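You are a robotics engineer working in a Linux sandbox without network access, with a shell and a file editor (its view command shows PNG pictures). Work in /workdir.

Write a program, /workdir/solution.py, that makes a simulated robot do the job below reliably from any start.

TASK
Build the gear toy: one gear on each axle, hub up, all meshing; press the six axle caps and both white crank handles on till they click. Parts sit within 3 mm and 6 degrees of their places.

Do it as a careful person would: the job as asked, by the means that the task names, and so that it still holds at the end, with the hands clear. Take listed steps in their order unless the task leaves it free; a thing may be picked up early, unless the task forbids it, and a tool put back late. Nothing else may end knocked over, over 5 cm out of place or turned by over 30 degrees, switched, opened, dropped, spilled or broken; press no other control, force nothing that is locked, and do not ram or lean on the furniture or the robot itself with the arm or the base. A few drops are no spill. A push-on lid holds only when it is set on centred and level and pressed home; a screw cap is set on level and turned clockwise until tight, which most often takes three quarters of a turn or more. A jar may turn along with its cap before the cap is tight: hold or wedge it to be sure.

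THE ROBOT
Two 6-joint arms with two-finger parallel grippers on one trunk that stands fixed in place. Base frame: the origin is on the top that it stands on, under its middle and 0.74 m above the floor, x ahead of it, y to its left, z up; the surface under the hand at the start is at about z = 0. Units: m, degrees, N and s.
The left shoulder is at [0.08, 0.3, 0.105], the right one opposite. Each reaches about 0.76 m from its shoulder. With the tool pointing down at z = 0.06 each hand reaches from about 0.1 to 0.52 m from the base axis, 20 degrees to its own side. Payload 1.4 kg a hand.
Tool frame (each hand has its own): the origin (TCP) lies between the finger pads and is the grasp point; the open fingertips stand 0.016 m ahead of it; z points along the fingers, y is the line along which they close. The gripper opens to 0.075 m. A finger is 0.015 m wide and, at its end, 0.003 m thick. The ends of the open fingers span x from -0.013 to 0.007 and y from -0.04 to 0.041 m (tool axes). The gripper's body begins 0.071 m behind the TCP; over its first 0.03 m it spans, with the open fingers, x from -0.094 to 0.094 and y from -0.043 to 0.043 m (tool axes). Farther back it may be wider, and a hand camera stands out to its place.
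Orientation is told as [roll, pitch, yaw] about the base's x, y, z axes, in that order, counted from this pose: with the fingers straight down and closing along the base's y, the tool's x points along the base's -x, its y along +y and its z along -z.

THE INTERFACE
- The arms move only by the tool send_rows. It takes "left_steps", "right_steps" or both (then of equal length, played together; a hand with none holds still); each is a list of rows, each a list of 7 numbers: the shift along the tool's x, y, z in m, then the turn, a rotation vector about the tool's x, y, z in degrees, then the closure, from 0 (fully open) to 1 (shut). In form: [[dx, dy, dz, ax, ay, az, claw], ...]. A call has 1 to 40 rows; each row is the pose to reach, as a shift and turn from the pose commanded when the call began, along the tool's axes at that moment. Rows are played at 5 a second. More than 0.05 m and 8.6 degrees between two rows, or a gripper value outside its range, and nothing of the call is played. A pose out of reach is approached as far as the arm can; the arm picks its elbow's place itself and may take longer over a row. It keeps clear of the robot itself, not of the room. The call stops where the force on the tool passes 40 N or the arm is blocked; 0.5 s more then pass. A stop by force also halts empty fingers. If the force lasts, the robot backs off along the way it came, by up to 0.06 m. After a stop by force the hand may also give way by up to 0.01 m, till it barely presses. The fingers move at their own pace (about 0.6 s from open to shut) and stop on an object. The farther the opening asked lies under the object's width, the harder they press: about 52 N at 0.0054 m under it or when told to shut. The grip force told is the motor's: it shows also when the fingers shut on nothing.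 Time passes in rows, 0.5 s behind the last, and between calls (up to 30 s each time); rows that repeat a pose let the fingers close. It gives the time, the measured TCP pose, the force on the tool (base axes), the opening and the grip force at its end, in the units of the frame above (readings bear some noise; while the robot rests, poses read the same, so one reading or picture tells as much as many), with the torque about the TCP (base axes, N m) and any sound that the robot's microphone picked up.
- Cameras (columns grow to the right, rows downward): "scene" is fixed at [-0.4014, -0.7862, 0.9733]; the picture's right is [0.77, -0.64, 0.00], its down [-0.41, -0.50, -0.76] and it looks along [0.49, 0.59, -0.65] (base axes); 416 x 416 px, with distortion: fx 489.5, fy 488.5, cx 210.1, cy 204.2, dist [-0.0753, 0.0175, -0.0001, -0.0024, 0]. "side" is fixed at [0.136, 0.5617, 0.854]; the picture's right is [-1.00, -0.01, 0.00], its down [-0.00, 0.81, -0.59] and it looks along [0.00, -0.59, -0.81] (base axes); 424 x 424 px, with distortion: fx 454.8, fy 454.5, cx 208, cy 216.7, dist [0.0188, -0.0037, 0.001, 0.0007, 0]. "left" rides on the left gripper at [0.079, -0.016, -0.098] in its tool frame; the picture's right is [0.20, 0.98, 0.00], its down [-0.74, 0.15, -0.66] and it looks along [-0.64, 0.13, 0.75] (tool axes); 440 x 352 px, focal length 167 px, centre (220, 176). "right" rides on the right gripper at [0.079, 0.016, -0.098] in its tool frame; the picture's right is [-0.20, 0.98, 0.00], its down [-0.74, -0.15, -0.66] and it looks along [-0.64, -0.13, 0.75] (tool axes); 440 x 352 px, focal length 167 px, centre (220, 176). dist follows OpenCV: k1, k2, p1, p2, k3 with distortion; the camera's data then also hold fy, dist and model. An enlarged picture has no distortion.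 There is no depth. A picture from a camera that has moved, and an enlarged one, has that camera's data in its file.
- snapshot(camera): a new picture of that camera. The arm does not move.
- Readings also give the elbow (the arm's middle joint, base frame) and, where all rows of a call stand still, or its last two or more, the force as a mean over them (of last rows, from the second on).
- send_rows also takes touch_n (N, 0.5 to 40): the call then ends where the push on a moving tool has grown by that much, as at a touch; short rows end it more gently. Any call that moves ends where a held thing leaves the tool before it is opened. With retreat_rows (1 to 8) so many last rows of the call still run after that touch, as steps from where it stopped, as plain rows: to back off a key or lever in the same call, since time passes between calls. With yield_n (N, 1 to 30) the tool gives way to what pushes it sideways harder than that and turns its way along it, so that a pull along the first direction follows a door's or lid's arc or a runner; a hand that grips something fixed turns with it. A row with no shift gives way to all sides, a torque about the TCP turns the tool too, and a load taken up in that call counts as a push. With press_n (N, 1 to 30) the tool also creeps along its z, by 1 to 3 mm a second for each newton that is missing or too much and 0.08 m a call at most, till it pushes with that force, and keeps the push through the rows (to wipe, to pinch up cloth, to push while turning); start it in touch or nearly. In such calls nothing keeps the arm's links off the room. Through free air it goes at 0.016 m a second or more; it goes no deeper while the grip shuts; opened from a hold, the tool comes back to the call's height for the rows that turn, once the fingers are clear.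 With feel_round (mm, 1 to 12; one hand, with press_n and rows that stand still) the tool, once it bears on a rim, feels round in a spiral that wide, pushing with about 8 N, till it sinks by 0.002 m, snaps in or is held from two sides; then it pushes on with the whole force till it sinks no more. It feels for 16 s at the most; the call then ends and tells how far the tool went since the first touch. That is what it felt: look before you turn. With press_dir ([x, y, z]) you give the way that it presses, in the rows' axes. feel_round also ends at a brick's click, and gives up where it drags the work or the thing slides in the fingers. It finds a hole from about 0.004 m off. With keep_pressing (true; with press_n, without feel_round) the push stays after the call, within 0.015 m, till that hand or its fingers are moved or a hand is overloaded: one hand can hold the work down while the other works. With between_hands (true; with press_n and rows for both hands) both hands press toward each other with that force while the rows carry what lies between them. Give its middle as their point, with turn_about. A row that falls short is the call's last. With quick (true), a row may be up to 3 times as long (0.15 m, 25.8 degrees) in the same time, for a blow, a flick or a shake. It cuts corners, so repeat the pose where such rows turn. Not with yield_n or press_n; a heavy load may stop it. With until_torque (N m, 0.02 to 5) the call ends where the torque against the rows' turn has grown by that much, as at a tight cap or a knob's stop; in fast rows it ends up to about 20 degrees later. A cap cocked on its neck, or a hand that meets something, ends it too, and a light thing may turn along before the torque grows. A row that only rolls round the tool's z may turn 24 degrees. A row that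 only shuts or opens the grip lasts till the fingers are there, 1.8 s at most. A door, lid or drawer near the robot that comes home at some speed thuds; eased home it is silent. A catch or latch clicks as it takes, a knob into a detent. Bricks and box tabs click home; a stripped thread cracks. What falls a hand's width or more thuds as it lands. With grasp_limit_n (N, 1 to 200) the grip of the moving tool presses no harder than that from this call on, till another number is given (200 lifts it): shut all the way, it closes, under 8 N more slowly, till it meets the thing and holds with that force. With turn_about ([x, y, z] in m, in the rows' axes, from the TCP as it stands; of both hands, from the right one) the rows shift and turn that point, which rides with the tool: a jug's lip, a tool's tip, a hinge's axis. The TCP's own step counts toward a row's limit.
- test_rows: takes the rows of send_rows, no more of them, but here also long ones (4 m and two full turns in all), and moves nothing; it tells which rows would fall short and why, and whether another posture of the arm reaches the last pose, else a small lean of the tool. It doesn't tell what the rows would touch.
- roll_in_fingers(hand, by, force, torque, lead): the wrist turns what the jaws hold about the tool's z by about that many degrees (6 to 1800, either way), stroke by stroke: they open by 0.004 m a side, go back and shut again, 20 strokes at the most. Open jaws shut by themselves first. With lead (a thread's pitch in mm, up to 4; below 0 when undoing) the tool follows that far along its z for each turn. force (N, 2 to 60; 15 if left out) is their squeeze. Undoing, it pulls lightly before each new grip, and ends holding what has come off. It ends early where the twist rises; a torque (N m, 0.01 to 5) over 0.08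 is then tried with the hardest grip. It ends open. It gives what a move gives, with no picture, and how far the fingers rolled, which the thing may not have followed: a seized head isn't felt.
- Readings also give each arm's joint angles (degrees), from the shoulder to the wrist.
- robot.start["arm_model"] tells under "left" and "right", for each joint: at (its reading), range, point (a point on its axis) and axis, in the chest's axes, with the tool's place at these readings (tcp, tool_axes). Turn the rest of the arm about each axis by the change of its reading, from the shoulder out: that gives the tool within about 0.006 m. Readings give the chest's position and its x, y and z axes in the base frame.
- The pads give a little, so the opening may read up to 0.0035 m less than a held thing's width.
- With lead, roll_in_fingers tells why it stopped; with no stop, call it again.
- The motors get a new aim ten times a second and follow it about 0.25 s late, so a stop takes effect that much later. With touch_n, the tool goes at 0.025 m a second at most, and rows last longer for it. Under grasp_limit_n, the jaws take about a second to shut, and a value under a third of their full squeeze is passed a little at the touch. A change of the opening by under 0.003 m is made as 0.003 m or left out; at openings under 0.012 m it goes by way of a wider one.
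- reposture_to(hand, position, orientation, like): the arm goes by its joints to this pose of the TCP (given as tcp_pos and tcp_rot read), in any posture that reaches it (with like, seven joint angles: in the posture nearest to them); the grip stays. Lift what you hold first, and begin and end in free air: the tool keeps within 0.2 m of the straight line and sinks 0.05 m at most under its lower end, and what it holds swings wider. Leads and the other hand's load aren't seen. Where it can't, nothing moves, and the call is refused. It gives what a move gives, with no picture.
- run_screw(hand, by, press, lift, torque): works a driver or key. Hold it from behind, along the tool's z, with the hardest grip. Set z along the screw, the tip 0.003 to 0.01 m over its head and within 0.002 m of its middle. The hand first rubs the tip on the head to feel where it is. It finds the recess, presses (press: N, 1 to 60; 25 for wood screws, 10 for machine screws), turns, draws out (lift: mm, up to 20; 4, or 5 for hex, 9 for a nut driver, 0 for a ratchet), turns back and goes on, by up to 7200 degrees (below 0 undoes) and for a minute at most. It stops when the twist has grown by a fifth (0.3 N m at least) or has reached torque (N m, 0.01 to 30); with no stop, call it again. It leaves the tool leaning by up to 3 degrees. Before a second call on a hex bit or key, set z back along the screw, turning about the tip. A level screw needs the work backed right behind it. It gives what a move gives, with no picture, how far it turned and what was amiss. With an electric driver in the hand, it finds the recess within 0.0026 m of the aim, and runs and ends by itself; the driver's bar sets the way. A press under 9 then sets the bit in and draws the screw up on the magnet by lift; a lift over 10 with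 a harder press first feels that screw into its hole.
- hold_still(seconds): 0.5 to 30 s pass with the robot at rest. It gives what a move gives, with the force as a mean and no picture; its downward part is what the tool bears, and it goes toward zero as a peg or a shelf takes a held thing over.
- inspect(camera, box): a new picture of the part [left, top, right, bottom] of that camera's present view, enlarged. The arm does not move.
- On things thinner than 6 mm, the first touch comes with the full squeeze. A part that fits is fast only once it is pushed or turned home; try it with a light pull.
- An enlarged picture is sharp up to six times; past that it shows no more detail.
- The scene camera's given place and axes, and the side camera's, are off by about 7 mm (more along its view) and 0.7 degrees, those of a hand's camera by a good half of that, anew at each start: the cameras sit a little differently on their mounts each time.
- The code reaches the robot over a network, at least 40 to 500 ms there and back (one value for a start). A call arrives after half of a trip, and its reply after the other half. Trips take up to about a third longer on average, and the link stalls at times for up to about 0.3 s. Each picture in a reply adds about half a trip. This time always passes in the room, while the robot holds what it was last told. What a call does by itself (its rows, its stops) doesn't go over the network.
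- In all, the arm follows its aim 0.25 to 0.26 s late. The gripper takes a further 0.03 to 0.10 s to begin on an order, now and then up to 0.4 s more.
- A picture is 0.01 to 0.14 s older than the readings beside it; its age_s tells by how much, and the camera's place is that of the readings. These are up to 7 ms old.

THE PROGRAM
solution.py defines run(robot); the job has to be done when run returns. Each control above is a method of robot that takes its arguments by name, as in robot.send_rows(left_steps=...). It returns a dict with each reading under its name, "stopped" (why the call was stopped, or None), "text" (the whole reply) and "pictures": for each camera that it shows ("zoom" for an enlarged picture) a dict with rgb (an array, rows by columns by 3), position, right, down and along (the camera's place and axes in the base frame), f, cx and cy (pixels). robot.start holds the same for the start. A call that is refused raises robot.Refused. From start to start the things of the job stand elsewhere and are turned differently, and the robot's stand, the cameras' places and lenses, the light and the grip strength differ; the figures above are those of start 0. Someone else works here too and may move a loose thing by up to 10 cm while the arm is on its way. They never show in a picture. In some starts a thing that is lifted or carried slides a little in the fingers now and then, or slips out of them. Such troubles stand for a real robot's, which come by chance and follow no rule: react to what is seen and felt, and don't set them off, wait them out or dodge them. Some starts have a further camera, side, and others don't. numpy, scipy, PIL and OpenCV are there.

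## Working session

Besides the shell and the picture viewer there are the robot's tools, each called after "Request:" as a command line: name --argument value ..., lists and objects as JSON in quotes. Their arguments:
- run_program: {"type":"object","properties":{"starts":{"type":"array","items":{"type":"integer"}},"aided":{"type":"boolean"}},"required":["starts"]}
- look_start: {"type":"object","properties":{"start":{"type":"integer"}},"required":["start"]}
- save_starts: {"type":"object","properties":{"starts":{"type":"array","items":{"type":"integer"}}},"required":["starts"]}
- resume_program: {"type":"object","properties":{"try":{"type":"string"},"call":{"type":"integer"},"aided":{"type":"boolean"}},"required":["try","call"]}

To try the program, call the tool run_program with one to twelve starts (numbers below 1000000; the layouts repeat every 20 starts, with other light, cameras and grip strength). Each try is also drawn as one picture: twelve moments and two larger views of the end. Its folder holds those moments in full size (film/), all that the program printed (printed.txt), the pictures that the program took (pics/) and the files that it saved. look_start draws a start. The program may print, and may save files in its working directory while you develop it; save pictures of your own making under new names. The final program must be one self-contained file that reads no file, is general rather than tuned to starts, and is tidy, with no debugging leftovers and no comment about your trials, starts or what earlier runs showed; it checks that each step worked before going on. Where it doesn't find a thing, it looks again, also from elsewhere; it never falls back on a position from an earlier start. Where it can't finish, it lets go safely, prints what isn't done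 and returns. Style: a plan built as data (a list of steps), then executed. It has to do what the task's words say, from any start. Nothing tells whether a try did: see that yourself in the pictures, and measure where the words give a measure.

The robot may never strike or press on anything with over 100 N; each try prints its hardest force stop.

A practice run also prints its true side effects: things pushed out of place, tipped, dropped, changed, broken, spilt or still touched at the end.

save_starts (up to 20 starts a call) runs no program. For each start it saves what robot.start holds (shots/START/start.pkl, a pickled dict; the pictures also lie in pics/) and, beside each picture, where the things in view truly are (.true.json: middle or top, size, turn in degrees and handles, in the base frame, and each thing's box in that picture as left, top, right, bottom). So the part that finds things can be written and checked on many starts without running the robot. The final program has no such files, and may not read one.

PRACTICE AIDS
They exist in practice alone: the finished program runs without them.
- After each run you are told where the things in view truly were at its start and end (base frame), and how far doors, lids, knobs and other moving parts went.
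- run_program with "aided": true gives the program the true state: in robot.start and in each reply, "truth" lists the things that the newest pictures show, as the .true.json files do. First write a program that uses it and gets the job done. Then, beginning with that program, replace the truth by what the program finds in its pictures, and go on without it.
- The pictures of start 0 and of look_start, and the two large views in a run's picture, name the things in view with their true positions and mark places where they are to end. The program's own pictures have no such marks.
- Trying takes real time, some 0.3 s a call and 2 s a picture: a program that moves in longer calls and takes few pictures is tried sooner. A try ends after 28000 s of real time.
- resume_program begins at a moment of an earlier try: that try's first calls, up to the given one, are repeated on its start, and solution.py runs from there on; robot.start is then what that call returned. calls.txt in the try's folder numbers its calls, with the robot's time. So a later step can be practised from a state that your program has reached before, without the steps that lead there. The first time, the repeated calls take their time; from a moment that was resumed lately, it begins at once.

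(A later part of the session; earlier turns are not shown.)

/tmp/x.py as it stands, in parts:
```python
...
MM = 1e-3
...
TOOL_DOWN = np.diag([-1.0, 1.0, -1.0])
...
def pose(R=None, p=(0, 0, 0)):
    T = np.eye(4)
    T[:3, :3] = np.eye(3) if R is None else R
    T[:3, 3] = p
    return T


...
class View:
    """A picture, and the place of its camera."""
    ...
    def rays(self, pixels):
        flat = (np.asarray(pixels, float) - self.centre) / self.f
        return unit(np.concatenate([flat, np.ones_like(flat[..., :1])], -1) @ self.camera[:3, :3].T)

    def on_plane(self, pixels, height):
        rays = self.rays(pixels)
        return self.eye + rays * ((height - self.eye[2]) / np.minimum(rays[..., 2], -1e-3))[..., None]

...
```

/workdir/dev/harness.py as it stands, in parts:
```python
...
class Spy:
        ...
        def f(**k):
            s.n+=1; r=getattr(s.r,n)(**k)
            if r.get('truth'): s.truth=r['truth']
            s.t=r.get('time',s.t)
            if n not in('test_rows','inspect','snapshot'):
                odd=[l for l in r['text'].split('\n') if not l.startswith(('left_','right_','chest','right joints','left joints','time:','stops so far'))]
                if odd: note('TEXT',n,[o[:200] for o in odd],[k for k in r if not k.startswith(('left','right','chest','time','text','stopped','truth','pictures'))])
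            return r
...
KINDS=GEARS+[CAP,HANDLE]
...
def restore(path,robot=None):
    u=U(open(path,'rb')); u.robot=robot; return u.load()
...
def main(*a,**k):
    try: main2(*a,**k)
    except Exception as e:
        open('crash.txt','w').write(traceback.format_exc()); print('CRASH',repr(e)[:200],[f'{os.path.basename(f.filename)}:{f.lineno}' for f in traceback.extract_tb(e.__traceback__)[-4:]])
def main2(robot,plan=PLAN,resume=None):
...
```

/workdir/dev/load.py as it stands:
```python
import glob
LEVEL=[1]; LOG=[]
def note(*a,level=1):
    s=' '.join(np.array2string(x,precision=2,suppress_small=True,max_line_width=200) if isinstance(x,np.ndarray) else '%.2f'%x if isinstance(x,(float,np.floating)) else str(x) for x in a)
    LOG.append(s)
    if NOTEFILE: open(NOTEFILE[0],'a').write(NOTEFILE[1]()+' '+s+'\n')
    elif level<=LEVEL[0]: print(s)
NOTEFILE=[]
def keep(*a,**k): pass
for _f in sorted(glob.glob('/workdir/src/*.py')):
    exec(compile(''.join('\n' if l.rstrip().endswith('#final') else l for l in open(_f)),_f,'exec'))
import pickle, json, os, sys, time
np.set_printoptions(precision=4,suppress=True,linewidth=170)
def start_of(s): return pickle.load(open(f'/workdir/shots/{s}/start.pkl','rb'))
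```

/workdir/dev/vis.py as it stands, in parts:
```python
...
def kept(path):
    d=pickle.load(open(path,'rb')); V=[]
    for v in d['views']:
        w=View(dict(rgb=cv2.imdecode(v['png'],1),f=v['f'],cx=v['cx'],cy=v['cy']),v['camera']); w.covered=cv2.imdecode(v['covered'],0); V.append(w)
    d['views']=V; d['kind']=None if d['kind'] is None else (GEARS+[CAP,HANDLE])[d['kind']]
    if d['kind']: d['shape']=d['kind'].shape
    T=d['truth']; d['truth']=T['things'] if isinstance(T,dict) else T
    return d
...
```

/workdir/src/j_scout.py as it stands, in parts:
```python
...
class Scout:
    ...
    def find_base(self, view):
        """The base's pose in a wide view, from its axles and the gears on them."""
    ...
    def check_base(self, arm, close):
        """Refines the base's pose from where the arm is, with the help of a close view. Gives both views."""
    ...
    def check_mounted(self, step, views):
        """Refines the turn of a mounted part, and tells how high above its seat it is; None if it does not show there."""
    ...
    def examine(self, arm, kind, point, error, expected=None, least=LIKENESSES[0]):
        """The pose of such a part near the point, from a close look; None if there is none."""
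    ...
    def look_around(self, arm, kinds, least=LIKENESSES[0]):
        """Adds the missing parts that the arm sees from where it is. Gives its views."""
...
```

View /workdir/view/a.png

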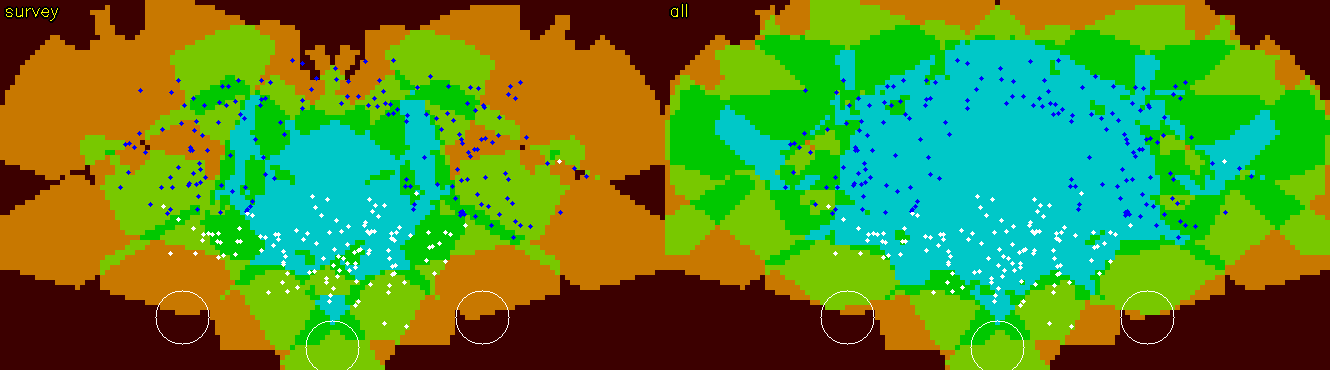

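```bash
cd /workdir/dev; cat > fuzz.py <<'E'
from vis import *
import harness,traceback,collections,warnings,load
warnings.simplefilter('error'); load.LEVEL[0]=0
r=np.random.default_rng(int(sys.argv[1])); files=glob.glob('/workdir/runs/019_start*/kept/*.pkl'); cks=glob.glob('/workdir/runs/019_start*/ck/*step*.pkl')
bad=collections.Counter(); n=0; t0=time.time()
class Fake:
    def __init__(s,v): s.v=v; s.tool=pose(TOOL_DOWN,v.eye-Z*0.1)
    def look_closely(s,*a): return s.v
    def look(s,*a): return s.v
while time.time()-t0<240:
    d=kept(files[r.integers(len(files))]); v=d['views'][r.integers(len(d['views']))]
    sc=harness.restore(cks[r.integers(len(cks))]); kind=harness.KINDS[r.choice([0,3,5,6,6,7,7])]
    mode=r.integers(5)
    p=[r.uniform([0,-.6,0],[.7,.6,.08]),v.eye+r.normal(0,.03,3),v.eye+v.rays(r.uniform(-.2,1.2,2)*v.size)*r.uniform(.03,.5),v.on_plane(r.uniform(-.1,1.1,2)*v.size,.015),d['T'][:3,3]][mode]
    if r.random()<0.15: v.covered[:]=1
    if r.random()<0.1:
        w=View(dict(rgb=np.full_like(v.rgb,r.choice([0,128,255])),f=v.f,cx=v.centre[0],cy=v.centre[1]),v.camera); v=w
    n+=1
    try:
        what=r.integers(6); a=Fake(v)
        if what<3: sc.examine(a,kind,p,r.choice([4,8,15])*MM)
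        elif what==3: sc.find_base(v); sc.check_base(a,v)
        elif what==4: sc.look_around(a,[kind])
        elif sc.bench.mounted: sc.check_mounted(list(sc.bench.mounted)[-1],[v])
    except Exception as e:
        bad[(mode,repr(e)[:90],tuple(f'{os.path.basename(f.filename)}:{f.lineno}' for f in traceback.extract_tb(e.__traceback__) if 'src' in f.filename)[-2:])]+=1
print(n); [print(k,c) for k,c in bad.most_common(14)]
E
export OMP_NUM_THREADS=1 OPENBLAS_NUM_THREADS=1; (python fuzz.py 1 > f1.txt 2>&1 &); python fuzz.py 2; sleep 5; cat f1.txt
```

```text
1028
(np.int64(4), "RuntimeWarning('invalid value encountered in divide')", ('d_vision.py:232', 'd_vision.py:121')) 5
(np.int64(0), "RuntimeWarning('invalid value encountered in divide')", ('d_vision.py:232', 'd_vision.py:121')) 3
(np.int64(1), "RuntimeWarning('invalid value encountered in divide')", ('d_vision.py:232', 'd_vision.py:121')) 2
(np.int64(2), "RuntimeWarning('invalid value encountered in divide')", ('d_vision.py:232', 'd_vision.py:121')) 2
(np.int64(3), "RuntimeWarning('invalid value encountered in divide')", ('d_vision.py:232', 'd_vision.py:121')) 1
Exception ignored in: <_io.FileIO name='/workdir/runs/019_start47/kept/0549_base.pkl' mode='rb' closefd=True>
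Traceback (most recent call last):
  File "/workdir/dev/vis.py", line 40, in kept
    d=pickle.load(open(path,'rb')); V=[]
ResourceWarning: unclosed file <_io.BufferedReader name='/workdir/runs/019_start47/kept/0549_base.pkl'>
Exception ignored in: <_io.FileIO name='/workdir/runs/019_start69/ck/0696_step12.pkl' mode='rb' closefd=True>
Traceback (most recent call last):
  File "/workdir/dev/fuzz.py", line 12, in <module>
    sc=harness.restore(cks[r.integers(len(cks))]); kind=harness.KINDS[r.choice([0,3,5,6,6,7,7])]
ResourceWarning: unclosed file <_io.BufferedReader name='/workdir/runs/019_start69/ck/0696_step12.pkl'>
Exception ignored in: <_io.FileIO name='/workdir/runs/019_start54/kept/0566_load.pkl' mode='rb' closefd=True>
Traceback (most recent call last):
  File "/workdir/dev/vis.py", line 40, in kept
    d=pickle.load(open(path,'rb')); V=[]
ResourceWarning: unclosed file <_io.BufferedReader name='/workdir/runs/019_start54/kept/0566_load.pkl'>
Exception ignored in: <_io.FileIO name='/workdir/runs/019_start45/ck/0480_step8.pkl' mode='rb' closefd=True>
Traceback (most recent call last):
  File "/workdir/dev/fuzz.py", line 12, in <module>
    sc=harness.restore(cks[r.integers(len(cks))]); kind=harness.KINDS[r.choice([0,3,5,6,6,7,7])]
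ResourceWarning: unclosed file <_io.BufferedReader name='/workdir/runs/019_start45/ck/0480_step8.pkl'>
Exception ignored in: <_io.FileIO name='/workdir/runs/019_start41/kept/0266_mounted1.pkl' mode='rb' closefd=True>
Traceback (most recent call last):
  File "/workdir/dev/vis.py", line 40, in kept
    d=pickle.load(open(path,'rb')); V=[]
ResourceWarning: unclosed file <_io.BufferedReader name='/workdir/runs/019_start41/kept/0266_mounted1.pkl'>
Exception ignored in: <_io.FileIO name='/workdir/runs/019_start69/ck/0200_step1.pkl' mode='rb' closefd=True>
Traceback (most recent call last):
  File "/workdir/dev/fuzz.py", line 12, in <module>
    sc=harness.restore(cks[r.integers(len(cks))]); kind=harness.KINDS[r.choice([0,3,5,6,6,7,7])]
ResourceWarning: unclosed file <_io.BufferedReader name='/workdir/runs/019_start69/ck/0200_step1.pkl'>
Exception ignored in: <_io.FileIO name='/workdir/runs/019_start75/kept/1088_mounted5.pkl' mode='rb' closefd=True>
Traceback (most recent call last):
  File "/workdir/dev/vis.py", line 40, in kept
    d=pickle.load(open(path,'rb')); V=[]
ResourceWarning: unclosed file <_io.BufferedReader name='/workdir/runs/019_start75/kept/1088_mounted5.pkl'>
Exception ignored in: <_io.FileIO name='/workdir/runs/019_start42/ck/0535_step10.pkl' mode='rb' closefd=True>
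Traceback (most recent call last):
  File "/workdir/dev/fuzz.py", line 12, in <module>
    sc=harness.restore(cks[r.integers(len(cks))]); kind=harness.KINDS[r.choice([0,3,5,6,6,7,7])]
ResourceWarning: unclosed file <_io.BufferedReader name='/workdir/runs/019_start42/ck/0535_step10.pkl'>
Exception ignored in: <_io.FileIO name='/workdir/runs/019_start57/kept/0791_examine.pkl' mode='rb' closefd=True>
Traceback (most recent call last):
  File "/workdir/dev/vis.py", line 40, in kept
    d=pickle.load(open(path,'rb')); V=[]
ResourceWarning: unclosed file <_io.BufferedReader name='/workdir/runs/019_start57/kept/0791_examine.pkl'>
Exception ignored in: <_io.FileIO name='/workdir/runs/019_start61/ck/0484_step8.pkl' mode='rb' closefd=True>
Traceback (most recent call last):
  File "/workdir/dev/fuzz.py", line 12, in <module>
    sc=harness.restore(cks[r.integers(len(cks))]); kind=harness.KINDS[r.choice([0,3,5,6,6,7,7])]
ResourceWarning: unclosed file <_io.BufferedReader name='/workdir/runs/019_start61/ck/0484_step8.pkl'>
Exception ignored in: <_io.FileIO name='/workdir/runs/019_start61/kept/0761_examine.pkl' mode='rb' closefd=True>
Traceback (most recent call last):
  File "/workdir/dev/vis.py", line 40, in kept
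    d=pickle.load(open(path,'rb')); V=[]
ResourceWarning: unclosed file <_io.BufferedReader name='/workdir/runs/019_start61/kept/0761_examine.pkl'>
Exception ignored in: <_io.FileIO name='/workdir/runs/019_start50/ck/0293_step3.pkl' mode='rb' closefd=True>
Traceback (most recent call last):
  File "/workdir/dev/fuzz.py", line 12, in <module>
    sc=harness.restore(cks[r.integers(len(cks))]); kind=harness.KINDS[r.choice([0,3,5,6,6,7,7])]
ResourceWarning: unclosed file <_io.BufferedReader name='/workdir/runs/019_start50/ck/0293_step3.pkl'>
Exception ignored in: <_io.FileIO name='/workdir/runs/019_start54/kept/0751_mounted2.pkl' mode='rb' closefd=True>
Traceback (most recent call last):
  File "/workdir/dev/vis.py", line 40, in kept
    d=pickle.load(open(path,'rb')); V=[]
ResourceWarning: unclosed file <_io.BufferedReader name='/workdir/runs/019_start54/kept/0751_mounted2.pkl'>
Exception ignored in: <_io.FileIO name='/workdir/runs/019_start41/ck/0244_step2.pkl' mode='rb' closefd=True>
Traceback (most recent call last):
  File "/workdir/dev/fuzz.py", line 12, in <module>
    sc=harness.restore(cks[r.integers(len(cks))]); kind=harness.KINDS[r.choice([0,3,5,6,6,7,7])]
ResourceWarning: unclosed file <_io.BufferedReader name='/workdir/runs/019_start41/ck/0244_step2.pkl'>
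Exception ignored in: <_io.FileIO name='/workdir/runs/019_start69/kept/0637_examine.pkl' mode='rb' closefd=True>
Traceback (most recent call last):
  File "/workdir/dev/vis.py", line 40, in kept
    d=pickle.load(open(path,'rb')); V=[]
ResourceWarning: unclosed file <_io.BufferedReader name='/workdir/runs/019_start69/kept/0637_examine.pkl'>
Exception ignored in: <_io.FileIO name='/workdir/runs/019_start50/ck/0590_step11.pkl' mode='rb' closefd=True>
Traceback (most recent call last):
  File "/workdir/dev/fuzz.py", line 12, in <module>
    sc=harness.restore(cks[r.integers(len(cks))]); kind=harness.KINDS[r.choice([0,3,5,6,6,7,7])]
ResourceWarning: unclosed file <_io.BufferedReader name='/workdir/runs/019_start50/ck/0590_step11.pkl'>
Exception ignored in: <_io.FileIO name='/workdir/runs/019_start61/kept/0157_examine.pkl' mode='rb' closefd=True>
Traceback (most recent call last):
  File "/workdir/dev/vis.py", line 40, in kept
    d=pickle.load(open(path,'rb')); V=[]
ResourceWarning: unclosed file <_io.BufferedReader name='/workdir/runs/019_start61/kept/0157_examine.pkl'>
Exception ignored in: <_io.FileIO name='/workdir/runs/019_start46/ck/0205_step1.pkl' mode='rb' closefd=True>
Traceback (most recent call last):
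  File "/workdir/dev/fuzz.py", line 12, in <module>
    sc=harness.restore(cks[r.integers(len(cks))]); kind=harness.KINDS[r.choice([0,3,5,6,6,7,7])]
ResourceWarning: unclosed file <_io.BufferedReader name='/workdir/runs/019_start46/ck/0205_step1.pkl'>
Exception ignored in: <_io.FileIO name='/workdir/runs/019_start61/kept/0859_base.pkl' mode='rb' closefd=True>
Traceback (most recent call last):
  File "/workdir/dev/vis.py", line 40, in kept
    d=pickle.load(open(path,'rb')); V=[]
ResourceWarning: unclosed file <_io.BufferedReader name='/workdir/runs/019_start61/kept/0859_base.pkl'>
Exception ignored in: <_io.FileIO name='/workdir/runs/019_start57/ck/0530_step10.pkl' mode='rb' closefd=True>
Traceback (most recent call last):
  File "/workdir/dev/fuzz.py", line 12, in <module>
    sc=harness.restore(cks[r.integers(len(cks))]); kind=harness.KINDS[r.choice([0,3,5,6,6,7,7])]
ResourceWarning: unclosed file <_io.BufferedReader name='/workdir/runs/019_start57/ck/0530_step10.pkl'>
Exception ignored in: <_io.FileIO name='/workdir/runs/019_start57/kept/0663_examine.pkl' mode='rb' closefd=True>
Traceback (most recent call last):
  File "/workdir/dev/vis.py", line 40, in kept
    d=pickle.load(open(path,'rb')); V=[]
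ResourceWarning: unclosed file <_io.BufferedReader name='/workdir/runs/019_start57/kept/0663_examine.pkl'>
Exception ignored in: <_io.FileIO name='/workdir/runs/019_start57/ck/0352_step5.pkl' mode='rb' closefd=True>
Traceback (most recent call last):
  File "/workdir/dev/fuzz.py", line 12, in <module>
    sc=harness.restore(cks[r.integers(len(cks))]); kind=harness.KINDS[r.choice([0,3,5,6,6,7,7])]
ResourceWarning: unclosed file <_io.BufferedReader name='/workdir/runs/019_start57/ck/0352_step5.pkl'>
Exception ignored in: <_io.FileIO name='/workdir/runs/019_start50/kept/0096_examine.pkl' mode='rb' closefd=True>
Traceback (most recent call last):
  File "/workdir/dev/vis.py", line 40, in kept
    d=pickle.load(open(path,'rb')); V=[]
ResourceWarning: unclosed file <_io.BufferedReader name='/workdir/runs/019_start50/kept/0096_examine.pkl'>
Exception ignored in: <_io.FileIO name='/workdir/runs/019_start47/ck/0489_step8.pkl' mode='rb' closefd=True>
Traceback (most recent call last):
  File "/workdir/dev/fuzz.py", line 12, in <module>
    sc=harness.restore(cks[r.integers(len(cks))]); kind=harness.KINDS[r.choice([0,3,5,6,6,7,7])]
ResourceWarning: unclosed file <_io.BufferedReader name='/workdir/runs/019_start47/ck/0489_step8.pkl'>
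Exception ignored in: <_io.FileIO name='/workdir/runs/019_start57/kept/0125_examine.pkl' mode='rb' closefd=True>
Traceback (most recent call last):
  File "/workdir/dev/vis.py", line 40, in kept
    d=pickle.load(open(path,'rb')); V=[]
ResourceWarning: unclosed file <_io.BufferedReader name='/workdir/runs/019_start57/kept/0125_examine.pkl'>
Exception ignored in: <_io.FileIO name='/workdir/runs/019_start69/ck/0242_step2.pkl' mode='rb' closefd=True>
Traceback (most recent call last):
  File "/workdir/dev/fuzz.py", line 12, in <module>
    sc=harness.restore(cks[r.integers(len(cks))]); kind=harness.KINDS[r.choice([0,3,5,6,6,7,7])]
ResourceWarning: unclosed file <_io.BufferedReader name='/workdir/runs/019_start69/ck/0242_step2.pkl'>
Exception ignored in: <_io.FileIO name='/workdir/runs/019_start69/kept/0081_examine.pkl' mode='rb' closefd=True>
Traceback (most recent call last):
  File "/workdir/dev/vis.py", line 40, in kept
    d=pickle.load(open(path,'rb')); V=[]
ResourceWarning: unclosed file <_io.BufferedReader name='/workdir/runs/019_start69/kept/0081_examine.pkl'>
Exception ignored in: <_io.FileIO name='/workdir/runs/019_start61/ck/0166_step0.pkl' mode='rb' closefd=True>
Traceback (most recent call last):
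  File "/workdir/dev/fuzz.py", line 12, in <module>
    sc=harness.restore(cks[r.integers(len(cks))]); kind=harness.KINDS[r.choice([0,3,5,6,6,7,7])]
ResourceWarning: unclosed file <_io.BufferedReader name='/workdir/runs/019_start61/ck/0166_step0.pkl'>
Exception ignored in: <_io.FileIO name='/workdir/runs/019_start54/kept/0165_examine.pkl' mode='rb' closefd=True>
Traceback (most recent call last):
  File "/workdir/dev/vis.py", line 40, in kept
    d=pickle.load(open(path,'rb')); V=[]
ResourceWarning: unclosed file <_io.BufferedReader name='/workdir/runs/019_start54/kept/0165_examine.pkl'>
< truncated lines 152-10501 >
...g: unclosed file <_io.BufferedReader name='/workdir/runs/019_start59/kept/0139_none.pkl'>
Exception ignored in: <_io.FileIO name='/workdir/runs/019_start42/ck/0192_step1.pkl' mode='rb' closefd=True>
Traceback (most recent call last):
  File "/workdir/dev/fuzz.py", line 12, in <module>
    sc=harness.restore(cks[r.integers(len(cks))]); kind=harness.KINDS[r.choice([0,3,5,6,6,7,7])]
ResourceWarning: unclosed file <_io.BufferedReader name='/workdir/runs/019_start42/ck/0192_step1.pkl'>
Exception ignored in: <_io.FileIO name='/workdir/runs/019_start41/kept/0498_examine.pkl' mode='rb' closefd=True>
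Traceback (most recent call last):
  File "/workdir/dev/vis.py", line 40, in kept
    d=pickle.load(open(path,'rb')); V=[]
ResourceWarning: unclosed file <_io.BufferedReader name='/workdir/runs/019_start41/kept/0498_examine.pkl'>
Exception ignored in: <_io.FileIO name='/workdir/runs/019_start57/ck/0422_step7.pkl' mode='rb' closefd=True>
Traceback (most recent call last):
  File "/workdir/dev/fuzz.py", line 12, in <module>
    sc=harness.restore(cks[r.integers(len(cks))]); kind=harness.KINDS[r.choice([0,3,5,6,6,7,7])]
ResourceWarning: unclosed file <_io.BufferedReader name='/workdir/runs/019_start57/ck/0422_step7.pkl'>
Exception ignored in: <_io.FileIO name='/workdir/runs/019_start57/kept/0552_load.pkl' mode='rb' closefd=True>
Traceback (most recent call last):
  File "/workdir/dev/vis.py", line 40, in kept
    d=pickle.load(open(path,'rb')); V=[]
ResourceWarning: unclosed file <_io.BufferedReader name='/workdir/runs/019_start57/kept/0552_load.pkl'>
Exception ignored in: <_io.FileIO name='/workdir/runs/019_start41/ck/0207_step1.pkl' mode='rb' closefd=True>
Traceback (most recent call last):
  File "/workdir/dev/fuzz.py", line 12, in <module>
    sc=harness.restore(cks[r.integers(len(cks))]); kind=harness.KINDS[r.choice([0,3,5,6,6,7,7])]
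ResourceWarning: unclosed file <_io.BufferedReader name='/workdir/runs/019_start41/ck/0207_step1.pkl'>
Exception ignored in: <_io.FileIO name='/workdir/runs/019_start59/kept/0325_mounted3.pkl' mode='rb' closefd=True>
Traceback (most recent call last):
  File "/workdir/dev/vis.py", line 40, in kept
    d=pickle.load(open(path,'rb')); V=[]
ResourceWarning: unclosed file <_io.BufferedReader name='/workdir/runs/019_start59/kept/0325_mounted3.pkl'>
Exception ignored in: <_io.FileIO name='/workdir/runs/019_start57/ck/0239_step2.pkl' mode='rb' closefd=True>
Traceback (most recent call last):
  File "/workdir/dev/fuzz.py", line 12, in <module>
    sc=harness.restore(cks[r.integers(len(cks))]); kind=harness.KINDS[r.choice([0,3,5,6,6,7,7])]
ResourceWarning: unclosed file <_io.BufferedReader name='/workdir/runs/019_start57/ck/0239_step2.pkl'>
Exception ignored in: <_io.FileIO name='/workdir/runs/019_start54/kept/0538_load.pkl' mode='rb' closefd=True>
Traceback (most recent call last):
  File "/workdir/dev/vis.py", line 40, in kept
    d=pickle.load(open(path,'rb')); V=[]
ResourceWarning: unclosed file <_io.BufferedReader name='/workdir/runs/019_start54/kept/0538_load.pkl'>
Exception ignored in: <_io.FileIO name='/workdir/runs/019_start42/ck/0415_step7.pkl' mode='rb' closefd=True>
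Traceback (most recent call last):
  File "/workdir/dev/fuzz.py", line 12, in <module>
    sc=harness.restore(cks[r.integers(len(cks))]); kind=harness.KINDS[r.choice([0,3,5,6,6,7,7])]
ResourceWarning: unclosed file <_io.BufferedReader name='/workdir/runs/019_start42/ck/0415_step7.pkl'>
Exception ignored in: <_io.FileIO name='/workdir/runs/019_start54/kept/0191_load.pkl' mode='rb' closefd=True>
Traceback (most recent call last):
  File "/workdir/dev/vis.py", line 40, in kept
    d=pickle.load(open(path,'rb')); V=[]
ResourceWarning: unclosed file <_io.BufferedReader name='/workdir/runs/019_start54/kept/0191_load.pkl'>
Exception ignored in: <_io.FileIO name='/workdir/runs/019_start42/ck/0453_step8.pkl' mode='rb' closefd=True>
Traceback (most recent call last):
  File "/workdir/dev/fuzz.py", line 12, in <module>
    sc=harness.restore(cks[r.integers(len(cks))]); kind=harness.KINDS[r.choice([0,3,5,6,6,7,7])]
ResourceWarning: unclosed file <_io.BufferedReader name='/workdir/runs/019_start42/ck/0453_step8.pkl'>
Exception ignored in: <_io.FileIO name='/workdir/runs/019_start45/kept/0743_mounted2.pkl' mode='rb' closefd=True>
Traceback (most recent call last):
  File "/workdir/dev/vis.py", line 40, in kept
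    d=pickle.load(open(path,'rb')); V=[]
ResourceWarning: unclosed file <_io.BufferedReader name='/workdir/runs/019_start45/kept/0743_mounted2.pkl'>
Exception ignored in: <_io.FileIO name='/workdir/runs/019_start41/ck/0525_step9.pkl' mode='rb' closefd=True>
Traceback (most recent call last):
  File "/workdir/dev/fuzz.py", line 12, in <module>
    sc=harness.restore(cks[r.integers(len(cks))]); kind=harness.KINDS[r.choice([0,3,5,6,6,7,7])]
ResourceWarning: unclosed file <_io.BufferedReader name='/workdir/runs/019_start41/ck/0525_step9.pkl'>
Exception ignored in: <_io.FileIO name='/workdir/runs/019_start46/kept/0306_base.pkl' mode='rb' closefd=True>
Traceback (most recent call last):
  File "/workdir/dev/vis.py", line 40, in kept
    d=pickle.load(open(path,'rb')); V=[]
ResourceWarning: unclosed file <_io.BufferedReader name='/workdir/runs/019_start46/kept/0306_base.pkl'>
Exception ignored in: <_io.FileIO name='/workdir/runs/019_start41/ck/0352_step5.pkl' mode='rb' closefd=True>
Traceback (most recent call last):
  File "/workdir/dev/fuzz.py", line 12, in <module>
    sc=harness.restore(cks[r.integers(len(cks))]); kind=harness.KINDS[r.choice([0,3,5,6,6,7,7])]
ResourceWarning: unclosed file <_io.BufferedReader name='/workdir/runs/019_start41/ck/0352_step5.pkl'>
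Exception ignored in: <_io.FileIO name='/workdir/runs/019_start61/kept/0859_base.pkl' mode='rb' closefd=True>
Traceback (most recent call last):
  File "/workdir/dev/vis.py", line 40, in kept
    d=pickle.load(open(path,'rb')); V=[]
ResourceWarning: unclosed file <_io.BufferedReader name='/workdir/runs/019_start61/kept/0859_base.pkl'>
Exception ignored in: <_io.FileIO name='/workdir/runs/019_start45/ck/0593_step11.pkl' mode='rb' closefd=True>
Traceback (most recent call last):
  File "/workdir/dev/fuzz.py", line 12, in <module>
    sc=harness.restore(cks[r.integers(len(cks))]); kind=harness.KINDS[r.choice([0,3,5,6,6,7,7])]
ResourceWarning: unclosed file <_io.BufferedReader name='/workdir/runs/019_start45/ck/0593_step11.pkl'>
Exception ignored in: <_io.FileIO name='/workdir/runs/019_start54/kept/0350_base.pkl' mode='rb' closefd=True>
Traceback (most recent call last):
  File "/workdir/dev/vis.py", line 40, in kept
    d=pickle.load(open(path,'rb')); V=[]
ResourceWarning: unclosed file <_io.BufferedReader name='/workdir/runs/019_start54/kept/0350_base.pkl'>
Exception ignored in: <_io.FileIO name='/workdir/runs/019_start50/ck/0400_step6.pkl' mode='rb' closefd=True>
Traceback (most recent call last):
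  File "/workdir/dev/fuzz.py", line 12, in <module>
    sc=harness.restore(cks[r.integers(len(cks))]); kind=harness.KINDS[r.choice([0,3,5,6,6,7,7])]
ResourceWarning: unclosed file <_io.BufferedReader name='/workdir/runs/019_start50/ck/0400_step6.pkl'>
Exception ignored in: <_io.FileIO name='/workdir/runs/019_start75/kept/0825_load.pkl' mode='rb' closefd=True>
Traceback (most recent call last):
  File "/workdir/dev/vis.py", line 40, in kept
    d=pickle.load(open(path,'rb')); V=[]
ResourceWarning: unclosed file <_io.BufferedReader name='/workdir/runs/019_start75/kept/0825_load.pkl'>
Exception ignored in: <_io.FileIO name='/workdir/runs/019_start42/ck/0265_step3.pkl' mode='rb' closefd=True>
Traceback (most recent call last):
  File "/workdir/dev/fuzz.py", line 12, in <module>
    sc=harness.restore(cks[r.integers(len(cks))]); kind=harness.KINDS[r.choice([0,3,5,6,6,7,7])]
ResourceWarning: unclosed file <_io.BufferedReader name='/workdir/runs/019_start42/ck/0265_step3.pkl'>
Exception ignored in: <_io.FileIO name='/workdir/runs/019_start50/kept/0198_load.pkl' mode='rb' closefd=True>
Traceback (most recent call last):
  File "/workdir/dev/vis.py", line 40, in kept
    d=pickle.load(open(path,'rb')); V=[]
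ResourceWarning: unclosed file <_io.BufferedReader name='/workdir/runs/019_start50/kept/0198_load.pkl'>
Exception ignored in: <_io.FileIO name='/workdir/runs/019_start75/ck/0379_step5.pkl' mode='rb' closefd=True>
Traceback (most recent call last):
  File "/workdir/dev/fuzz.py", line 12, in <module>
    sc=harness.restore(cks[r.integers(len(cks))]); kind=harness.KINDS[r.choice([0,3,5,6,6,7,7])]
ResourceWarning: unclosed file <_io.BufferedReader name='/workdir/runs/019_start75/ck/0379_step5.pkl'>
Exception ignored in: <_io.FileIO name='/workdir/runs/019_start69/kept/0797_examine.pkl' mode='rb' closefd=True>
Traceback (most recent call last):
  File "/workdir/dev/vis.py", line 40, in kept
    d=pickle.load(open(path,'rb')); V=[]
ResourceWarning: unclosed file <_io.BufferedReader name='/workdir/runs/019_start69/kept/0797_examine.pkl'>
Exception ignored in: <_io.FileIO name='/workdir/runs/019_start47/ck/0363_step5.pkl' mode='rb' closefd=True>
Traceback (most recent call last):
  File "/workdir/dev/fuzz.py", line 12, in <module>
    sc=harness.restore(cks[r.integers(len(cks))]); kind=harness.KINDS[r.choice([0,3,5,6,6,7,7])]
ResourceWarning: unclosed file <_io.BufferedReader name='/workdir/runs/019_start47/ck/0363_step5.pkl'>
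Exception ignored in: <_io.FileIO name='/workdir/runs/019_start42/kept/0774_examine.pkl' mode='rb' closefd=True>
Traceback (most recent call last):
  File "/workdir/dev/vis.py", line 40, in kept
    d=pickle.load(open(path,'rb')); V=[]
ResourceWarning: unclosed file <_io.BufferedReader name='/workdir/runs/019_start42/kept/0774_examine.pkl'>
Exception ignored in: <_io.FileIO name='/workdir/runs/019_start42/ck/0602_step11.pkl' mode='rb' closefd=True>
Traceback (most recent call last):
  File "/workdir/dev/fuzz.py", line 12, in <module>
    sc=harness.restore(cks[r.integers(len(cks))]); kind=harness.KINDS[r.choice([0,3,5,6,6,7,7])]
ResourceWarning: unclosed file <_io.BufferedReader name='/workdir/runs/019_start42/ck/0602_step11.pkl'>
Exception ignored in: <_io.FileIO name='/workdir/runs/019_start42/kept/0247_load.pkl' mode='rb' closefd=True>
Traceback (most recent call last):
  File "/workdir/dev/vis.py", line 40, in kept
    d=pickle.load(open(path,'rb')); V=[]
ResourceWarning: unclosed file <_io.BufferedReader name='/workdir/runs/019_start42/kept/0247_load.pkl'>
Exception ignored in: <_io.FileIO name='/workdir/runs/019_start47/ck/0651_step12.pkl' mode='rb' closefd=True>
Traceback (most recent call last):
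  File "/workdir/dev/fuzz.py", line 12, in <module>
    sc=harness.restore(cks[r.integers(len(cks))]); kind=harness.KINDS[r.choice([0,3,5,6,6,7,7])]
ResourceWarning: unclosed file <_io.BufferedReader name='/workdir/runs/019_start47/ck/0651_step12.pkl'>
1064
(np.int64(4), "RuntimeWarning('invalid value encountered in divide')", ('d_vision.py:232', 'd_vision.py:121')) 7
(np.int64(3), "RuntimeWarning('invalid value encountered in divide')", ('d_vision.py:232', 'd_vision.py:121')) 6
(np.int64(1), "RuntimeWarning('invalid value encountered in divide')", ('d_vision.py:232', 'd_vision.py:121')) 3
(np.int64(2), "RuntimeWarning('invalid value encountered in divide')", ('d_vision.py:232', 'd_vision.py:121')) 1Exception ignored in: <_io.FileIO name='/workdir/runs/019_start59/kept/0520_load.pkl' mode='rb' closefd=True>
Traceback (most recent call last):
  File "/workdir/dev/vis.py", line 40, in kept
    d=pickle.load(open(path,'rb')); V=[]
ResourceWarning: unclosed file <_io.BufferedReader name='/workdir/runs/019_start59/kept/0520_load.pkl'>
Exception ignored in: <_io.FileIO name='/workdir/runs/019_start61/ck/0518_step9.pkl' mode='rb' closefd=True>
Traceback (most recent call last):
  File "/workdir/dev/fuzz.py", line 12, in <module>
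    sc=harness.restore(cks[r.integers(len(cks))]); kind=harness.KINDS[r.choice([0,3,5,6,6,7,7])]
ResourceWarning: unclosed file <_io.BufferedReader name='/workdir/runs/019_start61/ck/0518_step9.pkl'>
Exception ignored in: <_io.FileIO name='/workdir/runs/019_start57/kept/0448_base.pkl' mode='rb' closefd=True>
Traceback (most recent call last):
  File "/workdir/dev/vis.py", line 40, in kept
    d=pickle.load(open(path,'rb')); V=[]
ResourceWarning: unclosed file <_io.BufferedReader name='/workdir/runs/019_start57/kept/0448_base.pkl'>
Exception ignored in: <_io.FileIO name='/workdir/runs/019_start59/ck/0212_step1.pkl' mode='rb' closefd=True>
Traceback (most recent call last):
  File "/workdir/dev/fuzz.py", line 12, in <module>
    sc=harness.restore(cks[r.integers(len(cks))]); kind=harness.KINDS[r.choice([0,3,5,6,6,7,7])]
ResourceWarning: unclosed file <_io.BufferedReader name='/workdir/runs/019_start59/ck/0212_step1.pkl'>
Exception ignored in: <_io.FileIO name='/workdir/runs/019_start46/kept/0405_examine.pkl' mode='rb' closefd=True>
Traceback (most recent call last):
  File "/workdir/dev/vis.py", line 40, in kept
    d=pickle.load(open(path,'rb')); V=[]
ResourceWarning: unclosed file <_io.BufferedReader name='/workdir/runs/019_start46/kept/0405_examine.pkl'>
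Exception ignored in: <_io.FileIO name='/workdir/runs/019_start47/ck/0564_step10.pkl' mode='rb' closefd=True>
Traceback (most recent call last):
  File "/workdir/dev/fuzz.py", line 12, in <module>
    sc=harness.restore(cks[r.integers(len(cks))]); kind=harness.KINDS[r.choice([0,3,5,6,6,7,7])]
ResourceWarning: unclosed file <_io.BufferedReader name='/workdir/runs/019_start47/ck/0564_step10.pkl'>
Exception ignored in: <_io.FileIO name='/workdir/runs/019_start61/kept/0387_examine.pkl' mode='rb' closefd=True>
Traceback (most recent call last):
  File "/workdir/dev/vis.py", line 40, in kept
    d=pickle.load(open(path,'rb')); V=[]
ResourceWarning: unclosed file <_io.BufferedReader name='/workdir/runs/019_start61/kept/0387_examine.pkl'>
Exception ignored in: <_io.FileIO name='/workdir/runs/019_start54/ck/0400_step6.pkl' mode='rb' closefd=True>
Traceback (most recent call last):
  File "/workdir/dev/fuzz.py", line 12, in <module>
    sc=harness.restore(cks[r.integers(len(cks))]); kind=harness.KINDS[r.choice([0,3,5,6,6,7,7])]
ResourceWarning: unclosed file <_io.BufferedReader name='/workdir/runs/019_start54/ck/0400_step6.pkl'>
Exception ignored in: <_io.FileIO name='/workdir/runs/019_start54/kept/0184_base.pkl' mode='rb' closefd=True>
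Traceback (most recent call last):
  File "/workdir/dev/vis.py", line 40, in kept
    d=pickle.load(open(path,'rb')); V=[]
ResourceWarning: unclosed file <_io.BufferedReader name='/workdir/runs/019_start54/kept/0184_base.pkl'>
Exception ignored in: <_io.FileIO name='/workdir/runs/019_start59/ck/0908_step12.pkl' mode='rb' closefd=True>
Traceback (most recent call last):
  File "/workdir/dev/fuzz.py", line 12, in <module>
    sc=harness.restore(cks[r.integers(len(cks))]); kind=harness.KINDS[r.choice([0,3,5,6,6,7,7])]
ResourceWarning: unclosed file <_io.BufferedReader name='/workdir/runs/019_start59/ck/0908_step12.pkl'>
Exception ignored in: <_io.FileIO name='/workdir/runs/019_start42/kept/0272_examine.pkl' mode='rb' closefd=True>
< truncated lines 52-10230 >
...12_step1.pkl'>
Exception ignored in: <_io.FileIO name='/workdir/runs/019_start75/kept/0846_examine.pkl' mode='rb' closefd=True>
Traceback (most recent call last):
  File "/workdir/dev/vis.py", line 40, in kept
    d=pickle.load(open(path,'rb')); V=[]
ResourceWarning: unclosed file <_io.BufferedReader name='/workdir/runs/019_start75/kept/0846_examine.pkl'>
Exception ignored in: <_io.FileIO name='/workdir/runs/019_start61/ck/0593_step11.pkl' mode='rb' closefd=True>
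Traceback (most recent call last):
  File "/workdir/dev/fuzz.py", line 12, in <module>
    sc=harness.restore(cks[r.integers(len(cks))]); kind=harness.KINDS[r.choice([0,3,5,6,6,7,7])]
ResourceWarning: unclosed file <_io.BufferedReader name='/workdir/runs/019_start61/ck/0593_step11.pkl'>
Exception ignored in: <_io.FileIO name='/workdir/runs/019_start61/kept/0574_load.pkl' mode='rb' closefd=True>
Traceback (most recent call last):
  File "/workdir/dev/vis.py", line 40, in kept
    d=pickle.load(open(path,'rb')); V=[]
ResourceWarning: unclosed file <_io.BufferedReader name='/workdir/runs/019_start61/kept/0574_load.pkl'>
Exception ignored in: <_io.FileIO name='/workdir/runs/019_start75/ck/0301_step3.pkl' mode='rb' closefd=True>
Traceback (most recent call last):
  File "/workdir/dev/fuzz.py", line 12, in <module>
    sc=harness.restore(cks[r.integers(len(cks))]); kind=harness.KINDS[r.choice([0,3,5,6,6,7,7])]
ResourceWarning: unclosed file <_io.BufferedReader name='/workdir/runs/019_start75/ck/0301_step3.pkl'>
Exception ignored in: <_io.FileIO name='/workdir/runs/019_start46/kept/0674_examine.pkl' mode='rb' closefd=True>
Traceback (most recent call last):
  File "/workdir/dev/vis.py", line 40, in kept
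    d=pickle.load(open(path,'rb')); V=[]
ResourceWarning: unclosed file <_io.BufferedReader name='/workdir/runs/019_start46/kept/0674_examine.pkl'>
Exception ignored in: <_io.FileIO name='/workdir/runs/019_start54/ck/0241_step2.pkl' mode='rb' closefd=True>
Traceback (most recent call last):
  File "/workdir/dev/fuzz.py", line 12, in <module>
    sc=harness.restore(cks[r.integers(len(cks))]); kind=harness.KINDS[r.choice([0,3,5,6,6,7,7])]
ResourceWarning: unclosed file <_io.BufferedReader name='/workdir/runs/019_start54/ck/0241_step2.pkl'>
Exception ignored in: <_io.FileIO name='/workdir/runs/019_start57/kept/0232_mounted0.pkl' mode='rb' closefd=True>
Traceback (most recent call last):
  File "/workdir/dev/vis.py", line 40, in kept
    d=pickle.load(open(path,'rb')); V=[]
ResourceWarning: unclosed file <_io.BufferedReader name='/workdir/runs/019_start57/kept/0232_mounted0.pkl'>
Exception ignored in: <_io.FileIO name='/workdir/runs/019_start47/ck/0745_step13.pkl' mode='rb' closefd=True>
Traceback (most recent call last):
  File "/workdir/dev/fuzz.py", line 12, in <module>
    sc=harness.restore(cks[r.integers(len(cks))]); kind=harness.KINDS[r.choice([0,3,5,6,6,7,7])]
ResourceWarning: unclosed file <_io.BufferedReader name='/workdir/runs/019_start47/ck/0745_step13.pkl'>
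Exception ignored in: <_io.FileIO name='/workdir/runs/019_start50/kept/0573_base.pkl' mode='rb' closefd=True>
Traceback (most recent call last):
  File "/workdir/dev/vis.py", line 40, in kept
    d=pickle.load(open(path,'rb')); V=[]
ResourceWarning: unclosed file <_io.BufferedReader name='/workdir/runs/019_start50/kept/0573_base.pkl'>
Exception ignored in: <_io.FileIO name='/workdir/runs/019_start61/ck/0593_step11.pkl' mode='rb' closefd=True>
Traceback (most recent call last):
  File "/workdir/dev/fuzz.py", line 12, in <module>
    sc=harness.restore(cks[r.integers(len(cks))]); kind=harness.KINDS[r.choice([0,3,5,6,6,7,7])]
ResourceWarning: unclosed file <_io.BufferedReader name='/workdir/runs/019_start61/ck/0593_step11.pkl'>
```

```bash
cd /workdir/dev; ls; ls src; wc -l src/*.py ../solution.py; diff <(cat final_018.py) ../solution.py | head; sed -n 95,135p src/d_vision.py
```

```text
__pycache__
ba.py
basic.py
build.py
collect006.py
cover.py
cover2.py
e1.py
e2.py
e60.py
e62.py
edit1.py
ex.pkl
ex2.pkl
ex3.pkl
exp.py
f1.txt
final_018.py
fuzz.py
hand.py
harness.py
kin0.py
lastpics.py
layout_cks.pkl
load.py
mesh.py
rec.py
s0.txt
s1.txt
stub_main.py
synth.py
synth2.py
t1.py
t10.py
t11.py
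t12.py
t13.py
t14.py
t15.py
t16.py
t17.py
t18.py
t19.py
t2.py
t20.py
t21.py
t22.py
t23.py
t24.py
t25.py
t26.py
t27.py
t28.py
t3.py
t30.py
t31.py
t32.py
t33.py
t34.py
t35.py
t36.py
t37.py
t38.py
t4.py
t40.py
t41.py
t42.py
t43.py
t44.py
t45.py
t46.py
t47.py
t5.py
t50.py
t51.py
t52.py
t53.py
t54.py
t55.py
t56.py
t57.py
t58.py
t59.py
t6.py
t60.py
t61.py
t62.py
t63.py
t64.py
t65.py
t66.py
t67.py
t7.py
t8.py
t9.py
t_kin.py
unused.py
vis.py
  2208 ../solution.py
  2208 totalls: cannot access 'src': No such file or directory
wc: 'src/*.py': No such file or directory
sed: can't read src/d_vision.py: No such file or directory
```

```bash
cd /workdir; ls; cat dev/build.py; wc -l src/*.py; sed -n 60,135p src/d_vision.py
```

```text
dev
pics
runs
shots
solution.py
src
src_bak1
src_bak2
src_bak3
src_bak4
start0
view
import glob,re,sys
out=[]
for f in sorted(glob.glob('/workdir/src/*.py')):
    for l in open(f):
        s=l.rstrip('\n')
        if s.rstrip().endswith('#dev'): continue
        s=re.sub(r'\s*#final$','',s)
        out.append(s)
text='\n'.join(out).rstrip()+'\n'
text=re.sub(r'\n{4,}','\n\n\n',text)
compile(text,'solution.py','exec')
open(sys.argv[1] if len(sys.argv)>1 else '/workdir/solution.py','w').write(text)
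print(len(text.split('\n')),'lines; longest',max(map(len,text.split('\n'))))
    98 src/a_math.py
    68 src/b_kin.py
   132 src/c_shapes.py
   310 src/d_vision.py
   148 src/e_kit.py
   250 src/f_arm.py
   147 src/g_find.py
   164 src/h_bench.py
   222 src/i_plan.py
   363 src/j_scout.py
   370 src/k_build.py
  2272 total
    def uncovered(self):
        view = copy.copy(self)
        view.covered = np.zeros_like(self.covered)
        return view

    def shows(self, pixels, margin=2):
        inside = ((pixels >= margin) & (pixels <= self.size - 1 - margin)).all(-1)
        column, row = np.moveaxis(np.clip(np.round(pixels), 0, self.size - 1).astype(int), -1, 0)
        return inside & (self.covered[row, column] == 0)

    def sample(self, pixels):
        grid = pixels.reshape(-1, pixels.shape[-2], 2).astype(np.float32)
        values = cv2.remap(self.tones, grid, None, cv2.INTER_LINEAR, borderMode=cv2.BORDER_REPLICATE)
        return values.reshape(*pixels.shape[:-1], 3)

    def shows_colour(self, points, colour):
        """The share of these points at which the picture has the colour."""
        pixels = self.project(points)[0]
        column, row = np.round(pixels[self.shows(pixels)]).astype(int).T
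        if not len(row):
            return 0.0
        rgb = cv2.blur(self.rgb, (3, 3))[None, row, column].astype(np.float32) / 255
        return colour.share_in(cv2.cvtColor(rgb, cv2.COLOR_RGB2HSV)).mean()

    def busyness(self, points, edges):
        """The share of the patch around these points that changes steeply in brightness, as lettering does, away from the edges."""
        pixels, depth = self.project(points)
        pixels_per_mm = self.f / depth.mean() * MM
        patch = cv2.fillConvexPoly(np.zeros_like(self.covered), cv2.convexHull(np.int32(pixels.round())), 1)
        for column, row in edges.pixels.round():
            cv2.circle(patch, (int(column), int(row)), int(1.2 * pixels_per_mm + 1), 0, -1)
        brightness = np.log(cv2.GaussianBlur(self.tones[..., 0], (0, 0), 0.3 * pixels_per_mm) + 10)
        steep = np.hypot(*np.gradient(brightness))[patch > self.covered] * pixels_per_mm > 0.25
        return steep.sum() / max(steep.size, 1)

    def enclosure(self, middle, edges):
        """How well the picture's slopes, however faint, cross these edges on the side of the middle where they do so least."""
        centre, depth = self.project(middle)
        pixels_per_mm = self.f / depth * MM
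        smooth, blur = copy.copy(self), max(0.15 * pixels_per_mm, 0.3)
        smooth.tones = cv2.GaussianBlur(self.tones, (0, 0), blur)
        step = edges.normals[:, None] * max(0.35 * pixels_per_mm, 1)
        line = edges.pixels[:, None] + step * [[-0.8], [0], [0.8]]
        across, along = (((smooth.sample(line + s) - smooth.sample(line - s)) ** 2).sum(2) for s in (step, step[..., ::-1] * [1, -1]))
        floor = (1.5 * self.grain / np.hypot(blur, 0.7) + 0.02 * smooth.sample(line)[..., 0]) ** 2
        crossing = ((across - along) / (across + along + floor))[np.arange(len(line)), across.argmax(1)]
        sides = np.maximum(level(np.arange(12) * np.pi / 6)[:, :2] @ unit(edges.pixels - centre).T - 0.5, 0) * edges.weights
        return min(side @ crossing / side.sum() for side in sides if side.sum() > 0.02 * edges.weights.sum())

    def edges_across(self, pixels, normals, reach, keep=3):
        """The clearest edges on the line through each pixel: their offsets, and their clearness from 0 to 1."""
        stride = max(1.0, reach / 12)
        offsets = np.arange(-np.ceil(reach / stride) - 2, np.ceil(reach / stride) + 3) * stride
        line = pixels[:, None] + normals[:, None] * offsets[:, None]
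        aside = 1.3 * normals[:, None, ::-1] * [1, -1]
        left, right = self.sample(line - aside), self.sample(line + aside)
        tones = (left + right + self.sample(line)) / 3
        change = np.linalg.norm(tones[:, 2:] - tones[:, :-2], axis=2) / 2
        lengthwise = np.linalg.norm(left - right, axis=2)[:, 2:-2] / 2.6 * stride
        before, peak, after = change[:, :-2], change[:, 1:-1], change[:, 2:]
        floor = 1.3 * self.grain + 0.012 * tones[:, 2:-2, 0] + lengthwise
        clear = peak ** 2 / (peak ** 2 + floor ** 2) * ((peak > before) & (peak >= after))
        fine = 0.5 * (before - after) / np.minimum(before - 2 * peak + after, -1e-6)
        best = np.argsort(-clear * peak, axis=1)[:, :keep]
        found = np.take_along_axis(offsets[2:-2] + np.clip(fine, -0.5, 0.5) * stride, best, 1)
        peak = np.take_along_axis(peak, best, 1)
        return found, np.take_along_axis(clear, best, 1) * (peak / np.maximum(peak[:, :1], 1e-6)).clip(0, 1) ** 0.5


def edge_clearness(tones, grain):
    """For each of a few directions, how clearly an edge runs across it near each pixel, from 0 to 1."""
    dx, dy = cv2.Sobel(tones, -1, 1, 0) / 8, cv2.Sobel(tones, -1, 0, 1) / 8
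    maps = []
    for c, s, _ in level(np.arange(DIRECTIONS) * np.pi / DIRECTIONS).astype(np.float32):
        across, lengthwise = np.linalg.norm(c * dx + s * dy, axis=2), np.linalg.norm(c * dy - s * dx, axis=2)
        floor = grain + 0.015 * tones[..., 0] + 1.5 * lengthwise
```

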